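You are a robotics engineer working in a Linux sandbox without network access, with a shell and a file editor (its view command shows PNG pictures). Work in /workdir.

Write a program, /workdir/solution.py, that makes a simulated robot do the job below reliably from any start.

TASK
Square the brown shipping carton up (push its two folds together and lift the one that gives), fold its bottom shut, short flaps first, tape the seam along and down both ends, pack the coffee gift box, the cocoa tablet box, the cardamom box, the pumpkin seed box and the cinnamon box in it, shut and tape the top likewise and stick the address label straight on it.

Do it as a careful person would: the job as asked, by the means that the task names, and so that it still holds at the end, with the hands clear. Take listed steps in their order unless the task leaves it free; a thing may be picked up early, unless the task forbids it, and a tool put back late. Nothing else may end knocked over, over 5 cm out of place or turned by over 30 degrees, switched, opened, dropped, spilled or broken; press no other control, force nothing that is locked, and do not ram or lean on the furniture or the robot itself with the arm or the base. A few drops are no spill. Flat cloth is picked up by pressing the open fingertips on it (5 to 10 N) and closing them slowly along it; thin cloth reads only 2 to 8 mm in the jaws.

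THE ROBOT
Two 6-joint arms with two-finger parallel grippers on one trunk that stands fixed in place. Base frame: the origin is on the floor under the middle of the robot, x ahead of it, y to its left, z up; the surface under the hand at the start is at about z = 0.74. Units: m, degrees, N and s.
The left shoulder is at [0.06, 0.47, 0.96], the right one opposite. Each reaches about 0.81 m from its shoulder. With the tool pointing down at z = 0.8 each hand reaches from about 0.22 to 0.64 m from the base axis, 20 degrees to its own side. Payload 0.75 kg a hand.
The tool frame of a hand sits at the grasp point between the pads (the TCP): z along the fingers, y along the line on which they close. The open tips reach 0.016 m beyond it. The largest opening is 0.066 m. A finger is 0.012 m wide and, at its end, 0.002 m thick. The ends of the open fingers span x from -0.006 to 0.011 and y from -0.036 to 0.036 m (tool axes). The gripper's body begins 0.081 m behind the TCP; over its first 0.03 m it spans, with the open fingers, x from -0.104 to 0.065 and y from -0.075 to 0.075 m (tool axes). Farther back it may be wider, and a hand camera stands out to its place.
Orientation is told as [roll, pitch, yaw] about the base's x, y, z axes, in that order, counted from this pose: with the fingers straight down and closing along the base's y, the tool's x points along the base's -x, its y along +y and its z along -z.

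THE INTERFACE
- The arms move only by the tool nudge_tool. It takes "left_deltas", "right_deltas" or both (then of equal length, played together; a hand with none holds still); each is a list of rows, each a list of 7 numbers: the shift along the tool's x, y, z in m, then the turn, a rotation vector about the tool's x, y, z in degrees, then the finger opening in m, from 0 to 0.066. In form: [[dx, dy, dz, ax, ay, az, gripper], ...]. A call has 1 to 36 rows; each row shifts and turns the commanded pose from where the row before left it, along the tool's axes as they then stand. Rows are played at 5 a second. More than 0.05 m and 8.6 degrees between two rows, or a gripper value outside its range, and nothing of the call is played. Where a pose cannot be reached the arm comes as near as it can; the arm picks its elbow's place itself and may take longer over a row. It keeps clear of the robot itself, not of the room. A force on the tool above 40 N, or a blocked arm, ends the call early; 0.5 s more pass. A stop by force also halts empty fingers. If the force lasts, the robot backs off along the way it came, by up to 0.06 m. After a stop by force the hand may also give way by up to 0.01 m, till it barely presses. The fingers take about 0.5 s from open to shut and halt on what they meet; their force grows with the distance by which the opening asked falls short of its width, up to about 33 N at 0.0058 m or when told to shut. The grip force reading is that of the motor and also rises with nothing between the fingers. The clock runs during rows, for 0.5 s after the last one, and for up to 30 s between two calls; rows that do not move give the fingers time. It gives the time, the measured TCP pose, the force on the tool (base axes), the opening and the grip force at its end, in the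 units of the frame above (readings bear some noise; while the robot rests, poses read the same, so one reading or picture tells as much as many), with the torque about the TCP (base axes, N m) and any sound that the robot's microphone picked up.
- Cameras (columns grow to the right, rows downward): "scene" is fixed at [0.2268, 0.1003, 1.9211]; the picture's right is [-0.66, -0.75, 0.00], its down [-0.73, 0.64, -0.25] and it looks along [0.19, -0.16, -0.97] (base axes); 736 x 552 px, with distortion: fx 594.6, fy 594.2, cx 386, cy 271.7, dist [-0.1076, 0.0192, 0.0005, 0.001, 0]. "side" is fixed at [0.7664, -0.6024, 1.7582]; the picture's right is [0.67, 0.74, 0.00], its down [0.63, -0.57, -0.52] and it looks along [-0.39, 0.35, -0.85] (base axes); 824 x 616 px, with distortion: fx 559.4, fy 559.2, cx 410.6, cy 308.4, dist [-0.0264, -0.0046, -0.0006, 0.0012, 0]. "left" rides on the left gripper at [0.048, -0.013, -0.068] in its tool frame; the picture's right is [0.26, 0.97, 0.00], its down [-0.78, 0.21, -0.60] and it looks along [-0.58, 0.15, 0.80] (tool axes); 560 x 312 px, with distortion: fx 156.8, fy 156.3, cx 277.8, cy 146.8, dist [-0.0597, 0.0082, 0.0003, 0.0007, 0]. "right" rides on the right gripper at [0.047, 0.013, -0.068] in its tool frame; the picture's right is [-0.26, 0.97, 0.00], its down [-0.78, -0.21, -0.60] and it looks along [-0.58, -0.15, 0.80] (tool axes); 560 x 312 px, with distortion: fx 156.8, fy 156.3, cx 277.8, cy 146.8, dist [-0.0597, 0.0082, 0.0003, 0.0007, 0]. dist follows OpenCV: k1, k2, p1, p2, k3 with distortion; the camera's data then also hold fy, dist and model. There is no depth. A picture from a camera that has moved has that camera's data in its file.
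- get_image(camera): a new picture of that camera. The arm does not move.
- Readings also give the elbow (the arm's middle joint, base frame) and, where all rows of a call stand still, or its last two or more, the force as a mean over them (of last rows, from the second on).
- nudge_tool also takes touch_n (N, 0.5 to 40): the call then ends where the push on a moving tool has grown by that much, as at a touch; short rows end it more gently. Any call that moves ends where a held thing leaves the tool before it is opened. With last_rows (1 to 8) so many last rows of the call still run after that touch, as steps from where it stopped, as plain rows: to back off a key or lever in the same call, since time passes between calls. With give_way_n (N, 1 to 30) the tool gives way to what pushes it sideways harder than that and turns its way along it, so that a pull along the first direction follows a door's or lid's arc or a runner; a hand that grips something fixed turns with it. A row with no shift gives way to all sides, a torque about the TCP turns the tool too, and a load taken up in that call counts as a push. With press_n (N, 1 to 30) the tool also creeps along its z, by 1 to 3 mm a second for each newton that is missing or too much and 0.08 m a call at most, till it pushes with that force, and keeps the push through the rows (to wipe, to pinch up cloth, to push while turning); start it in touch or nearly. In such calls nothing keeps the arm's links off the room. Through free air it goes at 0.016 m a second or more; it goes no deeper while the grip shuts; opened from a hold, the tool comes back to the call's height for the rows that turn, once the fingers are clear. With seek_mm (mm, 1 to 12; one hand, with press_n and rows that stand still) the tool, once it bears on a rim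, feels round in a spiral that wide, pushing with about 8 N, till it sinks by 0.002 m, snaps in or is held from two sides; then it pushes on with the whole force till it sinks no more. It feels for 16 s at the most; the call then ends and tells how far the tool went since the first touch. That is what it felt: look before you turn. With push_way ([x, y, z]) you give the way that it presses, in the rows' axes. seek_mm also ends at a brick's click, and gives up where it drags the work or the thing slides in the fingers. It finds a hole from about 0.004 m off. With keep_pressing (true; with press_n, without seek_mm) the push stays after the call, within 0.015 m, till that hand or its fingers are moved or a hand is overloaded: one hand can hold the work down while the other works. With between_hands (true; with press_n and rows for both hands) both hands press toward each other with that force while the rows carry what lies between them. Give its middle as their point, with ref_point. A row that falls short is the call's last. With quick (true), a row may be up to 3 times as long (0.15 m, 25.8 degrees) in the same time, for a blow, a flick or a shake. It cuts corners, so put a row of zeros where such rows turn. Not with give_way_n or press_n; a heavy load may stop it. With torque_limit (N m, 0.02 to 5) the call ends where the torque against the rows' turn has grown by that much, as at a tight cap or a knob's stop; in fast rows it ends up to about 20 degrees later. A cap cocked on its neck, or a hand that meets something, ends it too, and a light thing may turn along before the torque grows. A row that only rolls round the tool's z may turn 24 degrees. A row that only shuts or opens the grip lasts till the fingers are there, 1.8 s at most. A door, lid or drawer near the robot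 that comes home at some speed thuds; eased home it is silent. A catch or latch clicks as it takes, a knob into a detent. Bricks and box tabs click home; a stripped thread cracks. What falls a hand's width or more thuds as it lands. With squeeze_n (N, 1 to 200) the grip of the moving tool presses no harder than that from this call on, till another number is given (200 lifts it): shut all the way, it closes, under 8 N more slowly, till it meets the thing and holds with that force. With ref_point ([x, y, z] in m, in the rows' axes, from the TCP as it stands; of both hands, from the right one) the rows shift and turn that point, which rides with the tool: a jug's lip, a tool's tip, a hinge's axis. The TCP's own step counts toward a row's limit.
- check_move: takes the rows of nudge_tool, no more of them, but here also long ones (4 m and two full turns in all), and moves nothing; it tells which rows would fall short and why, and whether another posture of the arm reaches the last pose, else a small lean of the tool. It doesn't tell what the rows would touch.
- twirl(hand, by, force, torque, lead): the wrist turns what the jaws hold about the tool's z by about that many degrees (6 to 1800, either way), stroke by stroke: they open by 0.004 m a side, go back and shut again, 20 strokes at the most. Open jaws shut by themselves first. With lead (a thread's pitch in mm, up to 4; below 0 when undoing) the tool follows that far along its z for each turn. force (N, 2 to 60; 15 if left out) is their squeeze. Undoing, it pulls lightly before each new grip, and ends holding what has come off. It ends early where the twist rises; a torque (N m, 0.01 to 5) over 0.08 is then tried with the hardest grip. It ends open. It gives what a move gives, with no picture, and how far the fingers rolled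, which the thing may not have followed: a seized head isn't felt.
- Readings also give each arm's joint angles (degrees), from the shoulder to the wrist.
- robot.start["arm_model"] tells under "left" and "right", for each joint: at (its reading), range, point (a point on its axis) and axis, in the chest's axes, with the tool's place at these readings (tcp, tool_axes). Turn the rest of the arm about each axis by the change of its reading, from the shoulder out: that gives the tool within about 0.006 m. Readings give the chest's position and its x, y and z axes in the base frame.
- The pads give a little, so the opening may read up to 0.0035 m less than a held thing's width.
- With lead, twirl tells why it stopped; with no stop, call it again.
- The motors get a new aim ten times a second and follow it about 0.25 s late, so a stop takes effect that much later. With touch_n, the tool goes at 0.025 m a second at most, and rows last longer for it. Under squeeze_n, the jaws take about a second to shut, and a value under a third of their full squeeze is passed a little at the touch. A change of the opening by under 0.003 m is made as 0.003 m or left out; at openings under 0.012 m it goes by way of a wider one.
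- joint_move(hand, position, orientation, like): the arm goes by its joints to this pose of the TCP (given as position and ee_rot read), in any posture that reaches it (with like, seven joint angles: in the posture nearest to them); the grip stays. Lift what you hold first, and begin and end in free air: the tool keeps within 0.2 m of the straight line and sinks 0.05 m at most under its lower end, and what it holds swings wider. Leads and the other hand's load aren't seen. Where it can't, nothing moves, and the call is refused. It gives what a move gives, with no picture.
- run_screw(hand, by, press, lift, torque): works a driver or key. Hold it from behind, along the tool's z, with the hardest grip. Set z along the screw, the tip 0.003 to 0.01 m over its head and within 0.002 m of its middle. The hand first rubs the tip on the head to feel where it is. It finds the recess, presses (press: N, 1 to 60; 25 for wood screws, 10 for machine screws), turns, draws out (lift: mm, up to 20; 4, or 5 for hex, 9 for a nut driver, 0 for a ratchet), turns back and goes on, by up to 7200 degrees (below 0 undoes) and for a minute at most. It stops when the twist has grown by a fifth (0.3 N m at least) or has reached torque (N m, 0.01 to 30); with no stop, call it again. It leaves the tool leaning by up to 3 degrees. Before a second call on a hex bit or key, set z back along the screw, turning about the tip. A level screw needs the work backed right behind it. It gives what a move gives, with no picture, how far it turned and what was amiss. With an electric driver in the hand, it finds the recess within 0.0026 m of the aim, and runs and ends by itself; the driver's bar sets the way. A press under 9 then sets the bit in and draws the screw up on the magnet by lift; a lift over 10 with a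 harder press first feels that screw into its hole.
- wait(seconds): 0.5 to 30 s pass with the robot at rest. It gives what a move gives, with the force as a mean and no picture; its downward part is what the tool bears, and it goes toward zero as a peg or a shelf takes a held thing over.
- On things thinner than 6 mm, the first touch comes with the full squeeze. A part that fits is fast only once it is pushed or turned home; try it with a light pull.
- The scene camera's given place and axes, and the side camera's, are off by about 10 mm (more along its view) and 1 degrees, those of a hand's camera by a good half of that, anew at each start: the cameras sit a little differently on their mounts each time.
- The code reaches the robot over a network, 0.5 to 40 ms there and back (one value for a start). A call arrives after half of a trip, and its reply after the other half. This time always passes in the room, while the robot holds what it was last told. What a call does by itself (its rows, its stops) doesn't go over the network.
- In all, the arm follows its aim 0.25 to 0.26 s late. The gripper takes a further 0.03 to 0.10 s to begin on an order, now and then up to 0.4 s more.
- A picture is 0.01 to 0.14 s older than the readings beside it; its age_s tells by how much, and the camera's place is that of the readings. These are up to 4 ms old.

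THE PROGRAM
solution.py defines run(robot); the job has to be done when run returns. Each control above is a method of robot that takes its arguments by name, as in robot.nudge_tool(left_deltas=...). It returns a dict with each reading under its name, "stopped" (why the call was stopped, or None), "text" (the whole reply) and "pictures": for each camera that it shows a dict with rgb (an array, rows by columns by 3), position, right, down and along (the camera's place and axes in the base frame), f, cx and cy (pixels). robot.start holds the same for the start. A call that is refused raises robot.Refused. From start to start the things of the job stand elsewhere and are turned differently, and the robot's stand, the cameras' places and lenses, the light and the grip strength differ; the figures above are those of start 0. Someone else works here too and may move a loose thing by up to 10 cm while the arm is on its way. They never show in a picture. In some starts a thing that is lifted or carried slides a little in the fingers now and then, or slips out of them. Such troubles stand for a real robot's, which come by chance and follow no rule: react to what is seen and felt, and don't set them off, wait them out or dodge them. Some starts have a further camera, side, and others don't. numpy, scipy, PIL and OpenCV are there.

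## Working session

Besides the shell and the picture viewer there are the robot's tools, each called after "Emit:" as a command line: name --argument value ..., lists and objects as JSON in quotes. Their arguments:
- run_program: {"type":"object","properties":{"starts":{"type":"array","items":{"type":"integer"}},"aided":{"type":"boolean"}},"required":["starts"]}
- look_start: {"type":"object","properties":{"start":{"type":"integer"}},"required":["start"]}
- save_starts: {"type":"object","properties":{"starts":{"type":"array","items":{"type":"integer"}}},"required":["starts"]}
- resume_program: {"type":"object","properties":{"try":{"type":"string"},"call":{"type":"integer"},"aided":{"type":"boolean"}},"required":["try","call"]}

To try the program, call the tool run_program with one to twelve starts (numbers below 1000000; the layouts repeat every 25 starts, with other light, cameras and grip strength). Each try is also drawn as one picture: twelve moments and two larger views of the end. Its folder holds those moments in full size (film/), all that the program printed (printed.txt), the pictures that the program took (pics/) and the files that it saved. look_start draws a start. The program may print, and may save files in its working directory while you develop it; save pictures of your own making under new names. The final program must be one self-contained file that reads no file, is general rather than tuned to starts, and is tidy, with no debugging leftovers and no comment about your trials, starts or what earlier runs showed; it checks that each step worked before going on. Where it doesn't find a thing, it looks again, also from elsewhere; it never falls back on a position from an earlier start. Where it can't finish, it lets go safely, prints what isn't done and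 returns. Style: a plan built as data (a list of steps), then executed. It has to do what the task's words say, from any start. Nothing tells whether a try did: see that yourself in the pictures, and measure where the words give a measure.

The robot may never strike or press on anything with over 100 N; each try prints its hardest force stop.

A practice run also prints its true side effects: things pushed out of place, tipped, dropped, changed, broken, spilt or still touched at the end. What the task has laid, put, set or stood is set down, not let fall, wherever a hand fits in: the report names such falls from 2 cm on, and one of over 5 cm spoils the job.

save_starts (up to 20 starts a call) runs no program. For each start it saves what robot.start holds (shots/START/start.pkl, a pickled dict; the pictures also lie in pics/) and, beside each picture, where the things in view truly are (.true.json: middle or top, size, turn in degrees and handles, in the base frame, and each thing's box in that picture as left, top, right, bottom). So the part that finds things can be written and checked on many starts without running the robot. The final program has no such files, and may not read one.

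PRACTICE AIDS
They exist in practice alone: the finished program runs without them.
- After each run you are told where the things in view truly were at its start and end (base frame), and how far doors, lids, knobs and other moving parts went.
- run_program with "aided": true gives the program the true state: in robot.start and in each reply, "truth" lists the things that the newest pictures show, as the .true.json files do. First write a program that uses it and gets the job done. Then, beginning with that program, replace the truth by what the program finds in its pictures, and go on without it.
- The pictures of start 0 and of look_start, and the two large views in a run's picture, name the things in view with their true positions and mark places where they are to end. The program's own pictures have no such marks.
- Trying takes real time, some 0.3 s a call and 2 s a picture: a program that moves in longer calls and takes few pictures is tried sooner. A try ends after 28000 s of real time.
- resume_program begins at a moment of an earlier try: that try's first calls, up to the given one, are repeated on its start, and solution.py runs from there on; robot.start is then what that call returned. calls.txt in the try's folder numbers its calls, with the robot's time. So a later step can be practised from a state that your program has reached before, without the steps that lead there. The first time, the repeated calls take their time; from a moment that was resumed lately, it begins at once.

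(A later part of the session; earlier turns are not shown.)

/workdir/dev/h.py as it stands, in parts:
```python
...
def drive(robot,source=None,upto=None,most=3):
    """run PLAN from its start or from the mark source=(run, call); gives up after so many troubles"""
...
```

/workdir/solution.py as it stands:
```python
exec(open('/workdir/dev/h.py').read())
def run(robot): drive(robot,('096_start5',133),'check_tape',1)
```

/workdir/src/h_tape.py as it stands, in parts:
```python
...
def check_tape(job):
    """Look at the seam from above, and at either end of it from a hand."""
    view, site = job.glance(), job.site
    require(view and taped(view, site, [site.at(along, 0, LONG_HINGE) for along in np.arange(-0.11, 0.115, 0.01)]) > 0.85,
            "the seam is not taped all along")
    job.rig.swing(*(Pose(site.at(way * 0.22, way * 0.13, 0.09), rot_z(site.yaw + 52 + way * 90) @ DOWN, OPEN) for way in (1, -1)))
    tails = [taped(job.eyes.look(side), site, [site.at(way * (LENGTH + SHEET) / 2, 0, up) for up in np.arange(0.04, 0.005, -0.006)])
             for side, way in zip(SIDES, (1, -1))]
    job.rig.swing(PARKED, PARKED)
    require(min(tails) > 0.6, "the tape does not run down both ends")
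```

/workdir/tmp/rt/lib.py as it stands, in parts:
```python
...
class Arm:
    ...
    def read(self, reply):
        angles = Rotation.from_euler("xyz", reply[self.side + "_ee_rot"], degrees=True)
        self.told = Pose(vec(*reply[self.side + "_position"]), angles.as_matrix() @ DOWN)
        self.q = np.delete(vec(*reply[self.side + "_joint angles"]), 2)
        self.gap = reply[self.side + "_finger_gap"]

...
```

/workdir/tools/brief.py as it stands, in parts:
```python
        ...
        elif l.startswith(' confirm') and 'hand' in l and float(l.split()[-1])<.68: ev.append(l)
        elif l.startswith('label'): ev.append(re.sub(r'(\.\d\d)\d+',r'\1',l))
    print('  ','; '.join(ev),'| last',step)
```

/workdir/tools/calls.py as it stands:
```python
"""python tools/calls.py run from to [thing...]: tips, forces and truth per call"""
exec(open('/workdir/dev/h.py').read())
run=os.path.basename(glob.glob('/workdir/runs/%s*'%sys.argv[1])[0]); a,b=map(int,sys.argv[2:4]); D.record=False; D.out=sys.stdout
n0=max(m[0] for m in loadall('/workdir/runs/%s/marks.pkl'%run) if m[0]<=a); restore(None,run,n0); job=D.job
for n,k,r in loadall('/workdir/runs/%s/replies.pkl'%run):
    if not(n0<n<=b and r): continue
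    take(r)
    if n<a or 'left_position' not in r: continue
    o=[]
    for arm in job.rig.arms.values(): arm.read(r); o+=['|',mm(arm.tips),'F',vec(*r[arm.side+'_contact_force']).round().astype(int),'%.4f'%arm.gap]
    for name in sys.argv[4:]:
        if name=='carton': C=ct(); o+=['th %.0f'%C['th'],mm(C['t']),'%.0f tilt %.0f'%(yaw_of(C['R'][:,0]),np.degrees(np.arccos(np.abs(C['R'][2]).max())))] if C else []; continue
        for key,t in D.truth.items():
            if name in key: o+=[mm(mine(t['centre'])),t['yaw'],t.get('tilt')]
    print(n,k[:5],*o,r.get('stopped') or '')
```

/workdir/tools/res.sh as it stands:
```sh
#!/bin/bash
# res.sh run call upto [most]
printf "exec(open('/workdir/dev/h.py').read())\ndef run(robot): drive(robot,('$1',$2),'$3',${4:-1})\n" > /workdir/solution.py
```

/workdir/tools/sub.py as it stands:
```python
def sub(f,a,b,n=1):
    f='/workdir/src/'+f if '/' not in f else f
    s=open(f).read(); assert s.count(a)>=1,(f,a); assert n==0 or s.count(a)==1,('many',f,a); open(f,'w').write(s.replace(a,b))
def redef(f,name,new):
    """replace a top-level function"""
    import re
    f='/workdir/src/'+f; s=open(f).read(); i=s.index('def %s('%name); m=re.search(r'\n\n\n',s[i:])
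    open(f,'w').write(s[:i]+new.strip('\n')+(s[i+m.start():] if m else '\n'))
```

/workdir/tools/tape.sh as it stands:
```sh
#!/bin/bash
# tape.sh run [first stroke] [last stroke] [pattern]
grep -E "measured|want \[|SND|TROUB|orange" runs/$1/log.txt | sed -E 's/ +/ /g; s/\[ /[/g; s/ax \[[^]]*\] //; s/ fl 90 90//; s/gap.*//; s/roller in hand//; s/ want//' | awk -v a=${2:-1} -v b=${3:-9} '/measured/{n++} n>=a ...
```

Emit:
resume_program --try "096_start13" --call 377 --aided true

```text
start 13: the program ran to its end; ended at 1022 s after 50 calls; force stops 0; side effects: none; picture: runs/099_start13/film.png
truly, at the start (base frame, m): coffee gift box middle [0.339, 0.268, 0.76], turned 8.0 degrees; brown shipping carton inside top [0.388, -0.015, 0.828], turned -109.0 degrees; cocoa tablet box middle [0.626, 0.339, 0.758], turned -89.0 degrees; cardamom box middle [0.311, 0.385, 0.755], turned -66.0 degrees; pumpkin seed box middle [0.418, -0.528, 0.756], turned -98.0 degrees; cinnamon box middle [0.363, -0.645, 0.754], turned -11.0 degrees; address label middle [0.499, 0.223, 0.815], turned -98.0 degrees; brown shipping carton back bottom flap middle [0.286, -0.16, 0.752], turned to 0.0 degrees (shut 90.0, open 0.0); brown shipping carton left bottom flap middle [0.356, 0.033, 0.749], turned to 0.0 degrees (shut 90.0, open 0.0); brown shipping carton back wall middle [0.375, -0.19, 0.752], turned to 178.0 degrees (shut 90.0, open 0.0); brown shipping carton front bottom flap middle [0.341, 0.001, 0.742], turned to 0.0 degrees (shut 90.0, open 0.0); brown shipping carton right wall middle [0.364, -0.224, 0.745], turned to 2.0 degrees (shut 90.0, open 0.0); brown shipping carton left wall middle [0.441, 0.004, 0.749], turned to 2.0 degrees (shut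 90.0, open 0.0); brown shipping carton back top flap middle [0.464, -0.221, 0.752], turned to 0.0 degrees (shut 90.0, open 0.0); brown shipping carton right top flap middle [0.449, -0.253, 0.745], turned to -0.0 degrees (shut 90.0, open 0.0); label feeder middle [0.525, 0.219, 0.777], turned -98.0 degrees
truly, at the end (base frame, m): brown shipping carton middle [0.379, -0.121, 0.792], turned 159.0 degrees; address label middle [0.499, 0.223, 0.815], turned -98.0 degrees
truly, parts that move: brown shipping carton back bottom flap turns from 90 (shut) to 0 (open) degrees: 0 at the start, 0 to 0 on the way, 0 at the end; brown shipping carton left bottom flap turns from 90 (shut) to 0 (open) degrees: 0 at the start, 0 to 0 on the way, 0 at the end; brown shipping carton back wall turns from 90 (shut) to 0 (open) degrees: 178 at the start, 88 to 178 on the way, 88.1 at the end; brown shipping carton front bottom flap turns from 90 (shut) to 0 (open) degrees: 0 at the start, 0 to 0 on the way, 0 at the end; brown shipping carton right wall turns from 90 (shut) to 0 (open) degrees: 2 at the start, 2 to 92 on the way, 91.9 at the end; brown shipping carton left wall turns from 90 (shut) to 0 (open) degrees: 2 at the start, 2 to 92 on the way, 91.9 at the end; brown shipping carton back top flap turns from 90 (shut) to 0 (open) degrees: 0 at the start, 0 to 90.3 on the way, 90.2 at the end; brown shipping carton right top flap turns from 90 (shut) to 0 (open) degrees: -0 at the start, -0 to 90 on the way, 90 at the end
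```

```bash
cd /workdir; for r in $(ls runs | tail -1); do echo == $r; tools/tape.sh $r 1 3; done; tools/res.sh 096_start5 133 check_tape
```

```text
== 099_start13
measured [180 33 -7] ['0.55', '0.62'] 381  [177 31 -4] turn [0.5 2.6 -0.1] 
SND 384 rip snap rip
 384 [-139 10] 84 true [-139 -2 9] al 80 lag [-11 -4 -9] slid [-2 -1] -0.0 rips 2
 385 [-139 48] 82 true [-137 -1 42] al 79 lag [-11 -4 -13] slid [-2 -1] -0.0 rips 4
 386 [-120 66] 80 true [-99 4 71] al 84 lag [0 3 -5] slid [-2 -1] -0.0 rips 0
 387 [-118 82] 80 true [-98 2 80] al 84 lag [0 1 -10] slid [-2 -1] -0.0 rips 0
 388 [-107 76] 78 true [-99 -1 71] al 79 lag [1 1 -9] slid [-2 -1] -0.0 rips 0
 389 [-107 70] 77 true [-100 1 71] al 78 lag [1 0 13] slid [-2 -1] -0.0 rips 1
 390 [-90 70] 76 true [-83 2 71] al 77 lag [-3 -1 13] slid [-2 -1] -0.0 rips 2
 394 [-40 70] 66 true [-25 3 71] al 69 lag [-3 0 16] slid [-2 -1] -0.0 rips 5
 395 [20 70] 52 true [30 1 71] al 54 lag [-2 1 14] slid [-2 -1] -0.0 rips 8
 396 [70 70] 40 true [74 -2 70] al 40 lag [-1 1 11] slid [-2 -1] -0.0 rips 10
 398 [100 70] 34 true [101 -3 70] al 33 lag [-2 2 9] slid [-2 -1] 0.1 rips 11
 399 [120 70] 33 true [122 -2 70] al 32 lag [-2 2 6] slid [-2 -1] 0.1 rips 12
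 400 [139 70] 32 true [152 -5 56] al 36 lag [-2 0 -2] slid [-2 -1] 0.1 rips 12
 401 [143 58] 30 true [150 -3 52] al 32 lag [-2 0 0] slid [-2 -1] 0.1 rips 12
 402 [139 41] 30 true [141 -7 35] al 32 lag [8 1 3] slid [-2 -1] 0.1 rips 13
 403 [139 41] 30 true [140 -7 36] al 31 lag [9 1 3] slid [-2 -1] 0.1 rips 13
 404 [139 29] 30 true [140 -8 25] al 31 lag [9 0 3] slid [-2 -1] 0.2 rips 13
 405 [139 14] 30 true [141 -11 8] al 32 lag [8 0 3] slid [-2 -1] 0.1 rips 14
 406 [139 14] 30 true [141 -9 8] al 31 lag [10 0 2] slid [-3 -1] 0.1 rips 14
 407 [139 18] 38 true [139 -9 10] al 38 lag [5 1 -8] slid [-3 -1] 0.1 rips 0
 408 [139 15] 46 true [140 -9 10] al 47 lag [4 2 -4] slid [-3 -1] 0.1 rips 0
SND 409 snap
 409 [139 12] 52 true [138 -8 7] al 52 lag [5 2 -5] slid [-3 -1] 0.1 rips 0
 orange [0.82 0.82 0.82 0.82 0.81 0.8 0.76 0.71] 1.0
 orange [1.06 1.04 1. 0.96 0.93 0.89] 0.83
 orange [0.52 0.46 0.44 0.43 0.42 0.42] 1.0
```

```bash
cd /workdir; cat > tmp/e.py <<'EOF'
exec(open('/workdir/tools/sub.py').read())
sub('h_tape.py','np.arange(0.04, 0.005, -0.006)','np.arange(0.04, -0.005, -0.008)')
sub('/workdir/tools/brief.py',"elif l.startswith('label')","elif l.startswith(' orange') and min(map(float,l[l.index('[')+1:l.index(']')].split()))<.15: ev.append(l)\n        elif l.startswith('label')")
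EOF
python tmp/e.py; cat > tools/full.sh <<'EOF'
#!/bin/bash
printf "exec(open('/workdir/dev/h.py').read())\ndef run(robot): drive(robot,most=${1:-3})\n" > /workdir/solution.py
EOF
chmod +x tools/full.sh; tools/full.sh 3
```

```text
(no output)
```

Emit:
run_program --starts '[5,0,1,2]' --aided true

```text
start 5: the program ran to its end; ended at 593 s after 268 calls; force stops 4, the hardest at 52 N; side effects: none; picture: runs/100_start5/film.png
truly, at the start (base frame, m): brown shipping carton middle [0.498, 0.154, 0.742], turned -87.0 degrees; coffee gift box middle [0.571, 0.541, 0.76], turned -14.0 degrees; brown shipping carton inside top [0.454, 0.152, 0.828], turned -87.0 degrees; cocoa tablet box middle [0.489, 0.349, 0.758], turned 142.0 degrees; cardamom box middle [0.39, 0.556, 0.755], turned 162.0 degrees; pumpkin seed box middle [0.459, -0.443, 0.756], turned 77.0 degrees; cinnamon box middle [0.622, -0.407, 0.754], turned 111.0 degrees; address label middle [0.63, 0.41, 0.815], turned -90.0 degrees; brown shipping carton back bottom flap middle [0.412, -0.02, 0.752], turned to 0.0 degrees (shut 90.0, open 0.0); brown shipping carton back wall middle [0.506, -0.016, 0.752], turned to 178.0 degrees (shut 90.0, open 0.0); brown shipping carton front bottom flap middle [0.404, 0.15, 0.742], turned to 0.0 degrees (shut 90.0, open 0.0); brown shipping carton left bottom flap middle [0.407, 0.185, 0.749], turned to 0.0 degrees (shut 90.0, open 0.0); brown shipping carton back top flap middle [0.599, -0.012, 0.752], turned to 0.0 degrees (shut 90.0, open 0.0); red tape gun middle [0.529, -0.228, 0.769], turned 5.0 degrees; brown shipping carton left wall middle [0.497, 0.189, 0.749], turned to 2.0 degrees (shut 90.0, open 0.0); brown shipping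 carton left top flap middle [0.587, 0.193, 0.749], turned to 0.0 degrees (shut 90.0, open 0.0)
truly, at the end (base frame, m): brown shipping carton middle [0.501, -0.175, 0.876], turned 5.0 degrees; coffee gift box middle [0.571, 0.541, 0.76], turned -14.0 degrees; brown shipping carton inside top [0.493, -0.088, 0.921], turned 5.0 degrees; cocoa tablet box middle [0.489, 0.349, 0.758], turned 142.0 degrees; cardamom box middle [0.39, 0.556, 0.755], turned 162.0 degrees; pumpkin seed box middle [0.459, -0.443, 0.756], turned 77.0 degrees; cinnamon box middle [0.622, -0.407, 0.754], turned 111.0 degrees; address label middle [0.63, 0.41, 0.815], turned -90.0 degrees
truly, parts that move: brown shipping carton back bottom flap turns from 90 (shut) to 0 (open) degrees: 0 at the start, -4.3 to 90.4 on the way, 53.4 at the end; brown shipping carton back wall turns from 90 (shut) to 0 (open) degrees: 178 at the start, 45 to 178 on the way, 92.3 at the end; brown shipping carton front bottom flap turns from 90 (shut) to 0 (open) degrees: 0 at the start, -1.3 to 90.3 on the way, 53.3 at the end; brown shipping carton left bottom flap turns from 90 (shut) to 0 (open) degrees: 0 at the start, -1.4 to 170.6 on the way, 90.1 at the end; brown shipping carton back top flap turns from 90 (shut) to 0 (open) degrees: 0 at the start, -2.7 to 2 on the way, -1.9 at the end; brown shipping carton left wall turns from 90 (shut) to 0 (open) degrees: 2 at the start, 2 to 135 on the way, 87.7 at the end; brown shipping carton left top flap turns from 90 (shut) to 0 (open) degrees: 0 at the start, -1.3 to 0 on the way, -0.9 at the end; brown shipping carton front top flap turns from 90 (shut) to 0 (open) degrees: 0 at the start, -3.2 to 4.4 on the way, 0.5 at the end
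Trouble: the seam is not taped all along
Trouble: the gun's handle is not between the fingers
Trouble: the gun's handle is not between the fingers

start 0: the program ran to its end; ended at 1184 s after 497 calls; force stops 0; side effects: none; picture: runs/100_start0/film.png
truly, at the start (base frame, m): coffee gift box middle [0.403, 0.417, 0.76], turned -174.0 degrees; brown shipping carton inside top [0.425, -0.035, 0.828], turned -90.0 degrees; cocoa tablet box middle [0.345, 0.258, 0.758], turned -48.0 degrees; cardamom box middle [0.481, 0.371, 0.755], turned 174.0 degrees; pumpkin seed box middle [0.378, -0.599, 0.756], turned -132.0 degrees; cinnamon box middle [0.569, -0.592, 0.754], turned 11.0 degrees; address label middle [0.58, 0.21, 0.815], turned -90.0 degrees; brown shipping carton back bottom flap middle [0.376, -0.205, 0.752], turned to 0.0 degrees (shut 90.0, open 0.0); brown shipping carton left bottom flap middle [0.38, 0.0, 0.749], turned to 0.0 degrees (shut 90.0, open 0.0); brown shipping carton right bottom flap middle [0.38, -0.24, 0.745], turned to -0.0 degrees (shut 90.0, open 0.0); brown shipping carton back wall middle [0.47, -0.205, 0.752], turned to 178.0 degrees (shut 90.0, open 0.0); brown shipping carton right wall middle [0.47, -0.24, 0.745], turned to 2.0 degrees (shut 90.0, open 0.0); brown shipping carton front bottom flap middle [0.376, -0.035, 0.742], turned to 0.0 degrees (shut 90.0, open 0.0); brown shipping carton left wall middle [0.47, 0.0, 0.749], turned to 2.0 degrees (shut 90.0, open 0.0); brown shipping carton back top flap middle [0.564, -0.205, 0.752], turned to 0.0 degrees (shut 90.0, open 0.0); brown shipping carton right top flap middle [0.56, -0.24, 0.745], turned to -0.0 degrees (shut 90.0, open 0.0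)
truly, at the end (base frame, m): brown shipping carton middle [0.399, -0.132, 0.792], turned 158.0 degrees; coffee gift box middle [0.466, -0.114, 0.767], turned 75.0 degrees; brown shipping carton inside top [0.431, -0.051, 0.748], turned 158.0 degrees; cocoa tablet box middle [0.361, -0.077, 0.765], turned -113.0 degrees; cardamom box middle [0.406, 0.0, 0.762], turned -109.0 degrees; pumpkin seed box middle [0.495, -0.029, 0.763], turned 69.0 degrees; cinnamon box middle [0.499, -0.04, 0.793], turned 68.0 degrees; address label middle [0.451, -0.017, 0.845], turned -112.0 degrees
truly, parts that move: brown shipping carton back bottom flap turns from 90 (shut) to 0 (open) degrees: 0 at the start, -7.1 to 90.4 on the way, 90 at the end; brown shipping carton left bottom flap turns from 90 (shut) to 0 (open) degrees: 0 at the start, 0 to 172 on the way, 89.8 at the end; brown shipping carton right bottom flap turns from 90 (shut) to 0 (open) degrees: -0 at the start, -0 to 172 on the way, 89.8 at the end; brown shipping carton back wall turns from 90 (shut) to 0 (open) degrees: 178 at the start, 45 to 178 on the way, 88 at the end; brown shipping carton right wall turns from 90 (shut) to 0 (open) degrees: 2 at the start, 2 to 135 on the way, 92 at the end; brown shipping carton front bottom flap turns from 90 (shut) to 0 (open) degrees: 0 at the start, -1.4 to 90.4 on the way, 90 at the end; brown shipping carton left wall turns from 90 (shut) to 0 (open) degrees: 2 at the start, 2 to 135 on the way, 92 at the end; brown shipping carton back top flap turns from 90 (shut) to 0 (open) degrees: 0 at the start, -1.3 to 90.3 on the way, 90.3 at the end
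Trouble: the right arm cannot follow the way to [ 0.46 -0.45  0.91]

start 1: the program ran to its end; ended at 1570 s after 676 calls; force stops 0; side effects: none; picture: runs/100_start1/film.png
truly, at the start (base frame, m): brown shipping carton middle [0.441, 0.017, 0.742], turned -90.0 degrees; coffee gift box middle [0.525, 0.216, 0.76], turned -79.0 degrees; brown shipping carton inside top [0.396, 0.017, 0.828], turned -90.0 degrees; cocoa tablet box middle [0.59, 0.426, 0.758], turned 82.0 degrees; cardamom box middle [0.403, 0.319, 0.755], turned 40.0 degrees; pumpkin seed box middle [0.46, -0.545, 0.756], turned 85.0 degrees; cinnamon box middle [0.633, -0.53, 0.754], turned -90.0 degrees; address label middle [0.705, 0.259, 0.815], turned -93.0 degrees; brown shipping carton back bottom flap middle [0.346, -0.153, 0.752], turned to 0.0 degrees (shut 90.0, open 0.0); brown shipping carton left wall middle [0.441, 0.052, 0.749], turned to 2.0 degrees (shut 90.0, open 0.0); brown shipping carton right bottom flap middle [0.35, -0.188, 0.745], turned to -0.0 degrees (shut 90.0, open 0.0); brown shipping carton left bottom flap middle [0.351, 0.052, 0.749], turned to 0.0 degrees (shut 90.0, open 0.0); brown shipping carton back wall middle [0.44, -0.153, 0.752], turned to 178.0 degrees (shut 90.0, open 0.0); brown shipping carton left top flap middle [0.531, 0.051, 0.749], turned to 0.0 degrees (shut 90.0, open 0.0); brown shipping carton right wall middle [0.44, -0.189, 0.745], turned to 2.0 degrees (shut 90.0, open 0.0); brown shipping carton front bottom flap middle [0.347, 0.017, 0.742], turned to 0.0 degrees (shut 90.0, open 0.0)
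truly, at the end (base frame, m): brown shipping carton middle [0.376, -0.133, 0.792], turned 157.0 degrees; coffee gift box middle [0.447, -0.121, 0.767], turned -111.0 degrees; brown shipping carton inside top [0.411, -0.053, 0.748], turned 157.0 degrees; cocoa tablet box middle [0.34, -0.072, 0.765], turned 68.0 degrees; cardamom box middle [0.384, 0.003, 0.762], turned 67.0 degrees; pumpkin seed box middle [0.478, -0.033, 0.763], turned -112.0 degrees; cinnamon box middle [0.474, -0.042, 0.793], turned -112.0 degrees; address label middle [0.429, -0.018, 0.845], turned -112.0 degrees
truly, parts that move: brown shipping carton back bottom flap turns from 90 (shut) to 0 (open) degrees: 0 at the start, -4.5 to 90.4 on the way, 90 at the end; brown shipping carton left wall turns from 90 (shut) to 0 (open) degrees: 2 at the start, 2 to 135 on the way, 91.9 at the end; brown shipping carton right bottom flap turns from 90 (shut) to 0 (open) degrees: -0 at the start, -0 to 172 on the way, 89.8 at the end; brown shipping carton left bottom flap turns from 90 (shut) to 0 (open) degrees: 0 at the start, -0.6 to 172 on the way, 89.7 at the end; brown shipping carton back wall turns from 90 (shut) to 0 (open) degrees: 178 at the start, 45 to 178 on the way, 88.1 at the end; brown shipping carton left top flap turns from 90 (shut) to 0 (open) degrees: 0 at the start, -1.3 to 106.2 on the way, 90 at the end; brown shipping carton right wall turns from 90 (shut) to 0 (open) degrees: 2 at the start, 2 to 135 on the way, 91.9 at the end; brown shipping carton front bottom flap turns from 90 (shut) to 0 (open) degrees: 0 at the start, -1 to 90.4 on the way, 90 at the end
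Trouble: the tape does not run down both ends
Trouble: the tape does not run down both ends

start 2: the program ran to its end; ended at 679 s after 306 calls; force stops 2, the hardest at 46 N; side effects: none; picture: runs/100_start2/film.png
truly, at the start (base frame, m): brown shipping carton middle [0.366, 0.089, 0.742], turned -73.0 degrees; coffee gift box middle [0.315, 0.504, 0.76], turned -21.0 degrees; brown shipping carton inside top [0.324, 0.075, 0.828], turned -73.0 degrees; cocoa tablet box middle [0.334, 0.319, 0.758], turned 65.0 degrees; cardamom box middle [0.447, 0.506, 0.755], turned 154.0 degrees; pumpkin seed box middle [0.375, -0.475, 0.756], turned 9.0 degrees; cinnamon box middle [0.662, -0.408, 0.754], turned -152.0 degrees; address label middle [0.55, 0.378, 0.815], turned -71.0 degrees; brown shipping carton left wall middle [0.356, 0.122, 0.749], turned to 2.0 degrees (shut 90.0, open 0.0); brown shipping carton left top flap middle [0.442, 0.149, 0.749], turned to 0.0 degrees (shut 90.0, open 0.0); brown shipping carton left bottom flap middle [0.27, 0.095, 0.749], turned to 0.0 degrees (shut 90.0, open 0.0); brown shipping carton front top flap middle [0.456, 0.117, 0.742], turned to 0.0 degrees (shut 90.0, open 0.0); brown shipping carton front bottom flap middle [0.277, 0.06, 0.742], turned to 0.0 degrees (shut 90.0, open 0.0); label feeder middle [0.575, 0.387, 0.777], turned -71.0 degrees
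truly, at the end (base frame, m): brown shipping carton middle [0.403, -0.113, 0.876], turned -20.0 degrees; coffee gift box middle [0.315, 0.504, 0.76], turned -21.0 degrees; brown shipping carton inside top [0.433, -0.031, 0.921], turned -20.0 degrees; cocoa tablet box middle [0.334, 0.319, 0.758], turned 65.0 degrees; cardamom box middle [0.447, 0.506, 0.755], turned 154.0 degrees; pumpkin seed box middle [0.375, -0.475, 0.756], turned 9.0 degrees; cinnamon box middle [0.662, -0.408, 0.754], turned -152.0 degrees; address label middle [0.55, 0.378, 0.815], turned -71.0 degrees
truly, parts that move: brown shipping carton left wall turns from 90 (shut) to 0 (open) degrees: 2 at the start, 2 to 135 on the way, 92 at the end; brown shipping carton left top flap turns from 90 (shut) to 0 (open) degrees: 0 at the start, -1.4 to 0 on the way, -1 at the end; brown shipping carton left bottom flap turns from 90 (shut) to 0 (open) degrees: 0 at the start, -0.5 to 172 on the way, 91.8 at the end; brown shipping carton front top flap turns from 90 (shut) to 0 (open) degrees: 0 at the start, -0.6 to 2.9 on the way, 0.3 at the end; brown shipping carton front bottom flap turns from 90 (shut) to 0 (open) degrees: 0 at the start, -0.5 to 90.3 on the way, 89.6 at the end; brown shipping carton back top flap turns from 90 (shut) to 0 (open) degrees: 0 at the start, -2 to 1.8 on the way, 1.7 at the end; brown shipping carton right top flap turns from 90 (shut) to 0 (open) degrees: -0 at the start, -0 to 0.9 on the way, 0.6 at the end; brown shipping carton back wall turns from 90 (shut) to 0 (open) degrees: 178 at the start, 45 to 178 on the way, 88 at the end
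Trouble: the fingers have slipped over the carton's folds
Trouble: the seam is not taped all along
Trouble: the seam is not taped all along
```

```bash
cd /workdir; python tools/brief.py 100 5
```

```text
== 100_start0
  @ take_gun 119
     done 0s 119 th=92 c [427 -33 876] yaw=156.6 bb=90 fb=90 lb=92 rb=92 lag [6 -5 33] [-1 0 -1]
      confirm 125 tape hand 0.81
      over 125 tape [388 -453] 5 err [5 -2] 0.3 match 0.79
     shut 130 roller in hand [177 28 -4] turn [0.1 0.5 -0.5] gap 0.0217 lag [0 1 -1] [3 26 115 0 38 -171]
     TROUBLE 130 take_gun the right arm cannot follow the way to [0.46 -0.45 0.91]
     at 130 th=92 c [427 -33 876] yaw=156.6 bb=90 fb=90 lb=92 rb=92 lag [5 -6 32] [0 1 -1]
    confirm 456 addr hand 0.48; rub_label:REACH 494; label 0.95 [-3 39] -0.50; The carton is done | last rub_label
== 100_start1
   tape_seam:SND 156 snap rip;  orange [0.06 0.88 0.85 0.87 0.85 0.83 0.81 0.75] 1.0;  orange [-0.04 0.01 0.34 0.39 0.41 0.37] 1.0; tape_seam:SND 403 snap rip;  orange [0.02 0.85 0.83 0.8 0.8 0.79 0.74 0.68] 1.0;  orange [0.01 -0.05 -0.02 0. 0.12 0.62] 1.0
  @ check_tape 441
      seen 442 [413 -44] [158 88 90 90 90 90] err [-2 1] yaw -0.1 th -3.8 match 0.90
      orange [0.02 0.85 0.83 0.8 0.8 0.79 0.74 0.68] 1.0
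      orange [1.05 1.05 1.07 1.05 0.39 0.88] 0.83
      orange [0.01 -0.05 -0.02 0. 0.12 0.62] 1.0
     TROUBLE 446 check_tape the tape does not run down both ends
     at 446 STALE th=92 c [415 -45 792] yaw=-21.8 lb=90 rb=90 ft=90 lt=90 rt=90 lag [-1 1 3] [-1 1 2]
    orange [0.62 0.52 0.1 0.01 0.09 0.5 ] 1.0
  @ check_tape 533
      seen 534 [415 -51] [157 88 90 90 90 90] err [-2 1] yaw -0.3 th -3.6 match 0.86
      orange [0.84 0.85 0.83 0.82 0.79 0.78 0.75 0.7 ] 1.0
      orange [1.05 1.05 1.07 1.06 0.38 0.87] 0.83
      orange [0.62 0.52 0.1 0.01 0.09 0.5 ] 1.0
     TROUBLE 538 check_tape the tape does not run down both ends
     at 538 STALE th=92 c [417 -52 792] yaw=-22.3 lb=90 rb=90 ft=90 lt=90 rt=90 lag [4 -2 2] [-1 -1 3]
   tape_seam:SND 589 snap rip; label 0.95 [-1 40] 1.22; The carton is done | last rub_label
== 100_start2
   open_carton:STOP 37 row 12 (right hand):  45 N 
  @ open_carton 31
      right [-0.7 -1. 0.4 1.2 -1.5 4.6] [-3 -3 -5] [0.2 0.5] [6 0 0]
     done 15s 31 STALE th=2 o [371 85 742] yaw=17.3 lag [-2 -1 4] [-1 1 0]
     STOP 37 stopped in row 12 (right hand): the force on the tool passed its limit at 45 N (the readin
     push 39 | [331 177 759] lag [2 -2 7] F [0 2 -6] | [434 -171 753] lag [5 -1 8] F [-2 -2 1]
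     TROUBLE 39 open_carton the fingers have slipped over the carton's folds
     at 39 th=2 o [373 89 744] yaw=16.2 tilt=1 lag [2 -2 7] [5 -1 8]
   open_carton:STOP 64 row 13 (right hand):  46 N ; tape_seam:SND 174 snap rip;  orange [0.86 0.09 0.02 0.67 0.84 0.82 0.8 0.75] 1.0
  @ check_tape 211
     laid 208 roller in hand [188 30 -3] turn [0.1 0.6 -0.2] gap 0.0218 lag [-2 -1 -1] [28 27 113 -2 42 -154]
     done 0s 211 STALE th=92 c [430 -31 876] yaw=158.7 bb=90 fb=90 lb=92 rb=92 lag [-2 -2 -2] [2 0 1]
      seen 212 [428 -29] [159 92 90 90 90 90] err [-2 2] yaw -0.1 th 0.5 match 0.91
      orange [0.86 0.09 0.02 0.67 0.84 0.82 0.8 0.75] 1.0
     TROUBLE 212 check_tape the seam is not taped all along
     at 212 STALE th=92 c [430 -31 876] yaw=158.7 bb=90 fb=90 lb=92 rb=92 lag [-2 -2 -2] [2 0 1]
   tape_seam:SND 266 snap rip;  orange [0.85 0.11 0.02 0.65 0.85 0.83 0.8 0.76] 1.0
  @ check_tape 304
     laid 301 roller in hand [187 31 -5] turn [0.2 0.8 0. ] gap 0.0218 lag [-2 0 -2] [27 28 112 -1 43 -155]
     done 0s 304 STALE th=92 c [435 -34 876] yaw=159.7 bb=90 fb=90 lb=92 rb=92 lag [-2 -3 -3] [1 1 1]
      seen 305 [433 -32] [160 92 90 90 90 90] err [-2 2] yaw 0.0 th 0.4 match 0.93
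      orange [0.85 0.11 0.02 0.65 0.85 0.83 0.8 0.76] 1.0
     TROUBLE 305 check_tape the seam is not taped all along
     at 305 STALE th=92 c [435 -34 876] yaw=159.7 bb=90 fb=90 lb=92 rb=92 lag [-2 -3 -3] [1 1 1]
    | last let_go
== 100_start5
  @ check_tape 196
     over 191 roller in hand [201 30 11] turn [-0.5 -3.1 0.6] gap 0.0218 lag [0 0 0] [-7 25 110 83 97 -162]
     laid 193 roller in hand [203 31 -6] turn [0.2 1. 0.4] gap 0.0218 lag [-3 1 -3] [27 40 87 1 53 -156]
     done 0s 196 STALE th=88 c [479 -80 876] yaw=-176.1 bb=53 fb=52 lb=90 rb=92 lag [-3 -1 2] [-1 0 1]
      seen 197 [456 -28] [161 92 90 90 90 90] err [-23 53] yaw -23.2 th 4.5 match 0.18
     TROUBLE 197 check_tape the seam is not taped all along
     at 197 STALE th=88 c [479 -80 876] yaw=-176.1 bb=53 fb=52 lb=90 rb=92 lag [-3 -1 2] [-1 0 1]
   take_gun:STOP 222 row 3 (right hand):  51 N ; take_gun:STOP 223 row 5 (right hand):  52 N 
  @ take_gun 215
      confirm 221 tape hand 0.84
      over 221 tape [459 -253] 4 err [5 0] 1.2 match 0.84
     STOP 222 stopped in row 3 (right hand): the force on the tool passed its limit at 51 N (the reading
     STOP 223 stopped in row 5 (right hand): the force on the tool passed its limit at 52 N (the reading
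     shut 225 roller in hand [162 54 92] turn [-0.6 -3.9 3.4] gap 0.0 lag [0 -2 -1] [26 35 79 2 61 -160]
     TROUBLE 225 take_gun the gun's handle is not between the fingers
     at 225 th=92 c [485 -84 876] yaw=-176.3 bb=86 fb=79 lb=90 rb=92 ft=3 lag [5 -5 40] [0 -2 -1]
   take_gun:STOP 256 row 4 (right hand):  45 N ; take_gun:STOP 257 row 7 (right hand):  45 N 
  @ take_gun 249
      confirm 255 tape hand 0.86
      over 255 tape [459 -255] 4 err [5 0] 1.0 match 0.86
     STOP 256 stopped in row 4 (right hand): the force on the tool passed its limit at 45 N (the reading
     STOP 257 stopped in row 7 (right hand): the force on the tool passed its limit at 45 N (the reading
     shut 259 roller in hand [162 55 93] turn [-0.8 -5.1 1.8] gap 0.0 lag [0 -1 0] [27 34 80 1 59 -158]
     TROUBLE 259 take_gun the gun's handle is not between the fingers
     at 259 th=92 c [489 -79 876] yaw=-174.9 bb=86 fb=76 lb=90 rb=91 lag [2 -7 40] [0 -1 0]
   let_go:REACH 263 | last let_go
```

```bash
cd /workdir; F='s/slid \[[^]]*\] [-0-9.]* //; s/\] [0-9]+ true/] true/'; echo == 5; grep -E "^(shut|rolled|up|high|low) " runs/100_start5/log.txt | head -5 | sed -E 's/ +/ /g' | cut -c1-100; tools/tape.sh 100_start5 1 1 | head -34 | sed -E 's/ rips.*//' ; echo == 1; tools/tape.sh 100_start1 1 4 '^ [0-9]+ \[-(1[0-9][0-9]|90) ' | sed -E "$F" | grep -v "orange\|TROUB"
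```

```text
== 5
up 0.025 52 th=45 c [412 72 895] yaw=96.0 tilt=17 bb=-3 lag [-1 -3 -2] [-2 2 19]
shut 127 roller in hand [180 31 -3] turn [-0. -0. 0.1] gap 0.0218 lag [ 0 0 -1] [ 27 40 87 1 52 -156
rolled 128 roller in hand [175 26 -8] turn [ 0.6 3.2 -0.7] gap 0.0218 lag [1 0 0] [ -7 35 110 82 95 
up 131 roller in hand [176 26 -9] turn [ 0.6 3.5 -0.4] gap 0.0218 lag [-1 0 2] [ -7 24 110 83 97 -16
high 133 roller in hand [174 31 -9] turn [ 0.6 3.3 -0. ] gap 0.0218 lag [-3 0 1] [20 0 65 0 26 0]
measured [189 29 -6] ['0.29', '0.66'] 141  [178 31 -4] turn [0.3 1.9 0.3] 
 145 [-139 10] 84 true [-138 8 10] al 81 lag [-11 -2 -13] slid [-2 -1] -0.1 fl 90 89
 146 [-139 48] 82 true [-139 9 47] al 79 lag [-11 0 -14] slid [-1 -1] -0.1 fl 90 89
 147 [-159 46] 85 true [-158 5 52] al 85 lag [-1 -1 1] slid [-1 -1] -0.1 fl 90 89
 151 [-139 10] 84 true [-138 13 1] al 80 lag [-12 -4 -12] slid [-1 -1] -0.0 fl 90 89
 152 [-139 48] 82 true [-137 14 37] al 78 lag [-11 -3 -14] slid [-1 -1] -0.0 fl 90 89
 153 [-120 66] 80 true [-132 17 64] al 76 lag [-6 2 -9] slid [-1 -1] -0.0 fl 90 89
 154 [-118 82] 80 true [-103 21 73] al 84 lag [-3 3 -12] slid [-1 -1] -0.0 fl 90 89
 155 [-107 76] 78 true [-105 22 72] al 79 lag [-3 2 -4] slid [-1 -1] -0.0 fl 90 89
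 156 [-107 70] 77 true [-105 21 72] al 77 lag [0 -1 17] slid [-2 0] 0.1 fl 90 89
 157 [-90 70] 76 true [-86 19 72] al 77 lag [-3 -2 18] slid [-2 0] 0.1 fl 90 89
SND 161 snap
 161 [-40 70] 66 true [-33 21 72] al 68 lag [-4 -1 20] slid [-2 -1] -0.0 fl 90 52
 162 [20 70] 52 true [15 22 71] al 50 lag [-2 2 12] slid [-2 -1] -0.0 fl 90 52
 163 [70 70] 40 true [64 21 71] al 39 lag [-3 2 11] slid [-2 -1] -0.0 fl 90 52
 165 [100 70] 34 true [95 23 71] al 33 lag [-3 2 11] slid [-2 -1] -0.1 fl 90 52
 166 [120 70] 33 true [114 20 71] al 32 lag [-4 2 9] slid [-2 -1] -0.1 fl 90 52
 167 [139 70] 32 true [154 19 51] al 38 lag [-2 2 2] slid [-2 -1] -0.1 fl 90 52
 168 [143 58] 30 true [150 22 45] al 35 lag [-4 3 2] slid [-2 -1] -0.1 fl 90 52
 169 [139 41] 30 true [140 17 23] al 37 lag [2 2 5] slid [-2 -1] -0.1 fl 90 52
 170 [139 41] 30 true [139 18 22] al 37 lag [2 2 5] slid [-2 -1] -0.1 fl 90 52
 171 [139 41] 30 true [140 16 21] al 37 lag [4 2 4] slid [-2 -1] -0.1 fl 90 52
 172 [139 41] 30 true [141 16 19] al 37 lag [5 2 4] slid [-3 -1] -0.0 fl 90 52
 173 [139 41] 30 true [140 15 17] al 37 lag [5 2 5] slid [-3 -1] -0.0 fl 90 52
 174 [139 29] 30 true [139 13 9] al 37 lag [6 1 7] slid [-3 -1] -0.0 fl 90 52
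 175 [139 29] 30 true [139 12 9] al 36 lag [8 1 7] slid [-3 -1] 0.0 fl 90 52
 176 [139 29] 30 true [140 11 7] al 37 lag [9 1 6] slid [-3 0] 0.1 fl 90 52
 177 [139 29] 30 true [141 11 7] al 36 lag [10 1 5] slid [-4 0] 0.3 fl 90 52
 178 [139 14] 30 true [140 12 -3] al 35 lag [10 2 7] slid [-5 1] 0.6 fl 90 52
 179 [139 18] 38 true [139 10 -3] al 41 lag [7 4 -7] slid [-6 1] 0.6 fl 90 52
 180 [139 15] 46 true [139 11 -3] al 49 lag [5 3 -3] slid [-6 1] 0.6 fl 90 52
SND 181 snap
 181 [139 12] 52 true [139 12 -2] al 54 lag [7 3 -1] slid [-6 1] 0.6 fl 90 52
TROUBLE 197 check_tape the seam is not taped all along
== 1
measured [188 29 15] ['0.45', '0.54'] 141  [179 32 15] turn [-0.5 -3. 1. ] 
 145 [-139 10] true [-137 3 20] al 81 lag [-9 -5 -2] rips 0
 146 [-139 48] true [-138 2 56] al 78 lag [-9 -5 -4] rips 0
 147 [-159 46] true [-158 3 56] al 85 lag [2 -4 7] rips 0
 151 [-139 10] true [-135 7 0] al 80 lag [-11 -2 -13] rips 0
 152 [-139 48] true [-137 9 36] al 78 lag [-10 -2 -15] rips 1
 153 [-120 66] true [-133 10 63] al 76 lag [-5 1 -10] rips 0
 154 [-118 82] true [-94 10 72] al 86 lag [-1 2 -13] rips 0
 155 [-107 76] true [-96 10 71] al 82 lag [-1 1 -4] rips 0
SND 156 snap rip
 156 [-107 70] true [-97 8 71] al 80 lag [2 -2 18] rips 1
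 157 [-90 70] true [-80 9 71] al 79 lag [0 -4 18] rips 2
SND 185 snap
measured [187 30 11] ['0.56', '0.55'] 395  [179 30 13] turn [-0.4 -2.4 0.3] 
 398 [-139 10] true [-138 -2 10] al 81 lag [-10 -3 -11] 90 rips 1
 399 [-139 48] true [-136 -1 48] al 79 lag [-9 -3 -13] 90 rips 1
 400 [-120 66] true [-94 3 70] al 86 lag [-1 2 -9] 90 rips 0
 401 [-118 82] true [-92 3 81] al 86 lag [-1 2 -13] 90 rips 0
 402 [-107 76] true [-95 3 72] al 81 lag [-2 1 -10] 90 rips 0
SND 403 snap rip
 403 [-107 70] true [-97 2 71] al 80 lag [-2 1 9] 90 rips 1
 404 [-90 70] true [-78 -1 70] al 79 lag [-3 0 10] 90 rips 1
SND 427 snap
measured [186 30 13] ['0.64', '0.52'] 486  [178 32 14] turn [-0.5 -2.7 0.9] 
 489 [-139 10] true [-139 -4 13] al 79 lag [-8 -4 -9] 90 rips 0
 490 [-139 48] true [-137 -5 49] al 78 lag [-7 -5 -11] 90 rips 1
 491 [-120 66] true [-94 0 71] al 85 lag [1 0 -9] 90 rips 0
 492 [-118 82] true [-95 -1 83] al 85 lag [1 -1 -11] 90 rips 0
 493 [-107 76] true [-96 -1 73] al 80 lag [0 0 -9] 90 rips 0
 494 [-107 70] true [-96 -2 71] al 79 lag [1 0 9] 90 rips 1
 495 [-90 70] true [-79 -4 70] al 78 lag [-2 -2 9] 90 rips 2
SND 519 snap
measured [186 30 7] ['0.58', '0.50'] 581  [178 30 9] turn [-0.1 -0.3 0.4] 
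 584 [-139 10] true [-140 -2 12] al 79 lag [-8 -4 -10] 90 rips 1
 585 [-139 48] true [-139 -2 47] al 77 lag [-7 -4 -13] 90 rips 1
 586 [-120 66] true [-92 4 70] al 86 lag [0 0 -8] 90 rips 0
 587 [-118 82] true [-92 1 81] al 85 lag [0 0 -12] 90 rips 0
 588 [-107 76] true [-93 0 72] al 81 lag [0 0 -9] 90 rips 0
SND 589 snap rip
 589 [-107 70] true [-93 0 71] al 80 lag [0 0 10] 90 rips 1
 590 [-90 70] true [-79 0 70] al 78 lag [-1 -2 11] 90 rips 2
SND 614 snap
```

```bash
cd /workdir; F='s/slid \[[^]]*\] [-0-9.]* //; s/\] [0-9]+ true/] true/'; echo == 2; tools/tape.sh 100_start2 1 1 '^ [0-9]+ \[(-|20)' | grep -v "orange\|TROUB"; python tools/calls.py 100_start2 35 39 | cut -c1-200
```

```text
== 2
measured [187 27 1] ['0.78', '0.56'] 160  [178 30 1] turn [0.2 0.9 -0.1] 
 164 [-139 10] 84 true [-139 2 24] al 80 lag [-11 -7 1] slid [-1 -2] 0.1 rips 1
 165 [-139 48] 82 true [-134 3 65] al 78 lag [-7 -7 5] slid [-1 -2] 0.1 rips 2
 166 [-120 66] 80 true [-94 8 83] al 85 lag [0 -2 2] slid [-1 -2] 0.1 rips 0
 167 [-118 82] 80 true [-94 6 94] al 85 lag [0 -2 0] slid [-1 -2] 0.1 rips 0
 168 [-107 76] 78 true [-96 6 87] al 80 lag [0 -1 3] slid [-1 -2] 0.1 rips 0
 169 [-107 70] 77 true [-92 5 71] al 79 lag [2 -1 10] slid [-2 -1] 0.2 rips 1
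 170 [-90 70] 76 true [-71 3 72] al 80 lag [0 -3 10] slid [-1 -1] 0.2 rips 1
SND 174 snap rip
 174 [-40 70] 66 true [-14 3 73] al 71 lag [0 -4 15] slid [-2 -1] 0.2 rips 2
 175 [20 70] 52 true [43 4 72] al 57 lag [-2 -4 17] slid [-1 -1] 0.2 rips 5
SND 197 snap
35 nudge | [322 190 770] F [ 2 -3  3] 0.0399 | [ 441 -191  777] F [-11  -5   8] 0.0399 
36 nudge | [322 190 770] F [ 1 -3  4] 0.0399 | [ 442 -191  777] F [-11  -5   9] 0.0399 
37 nudge | [315 212 745] F [ 2 -1 -4] 0.0399 | [ 457 -199  776] F [2 0 4] 0.0396 stopped in row 12 (right hand): the force on the tool passed its limit at 45 N (the readings are from after the stop); 
38 nudge | [322 194 745] F [2 1 7] 0.0403 | [ 447 -193  752] F [ 2 -1 14] 0.0403 
39 nudge | [331 177 759] F [ 0  2 -6] 0.0399 | [ 434 -171  753] F [-2 -2  1] 0.0399 
```

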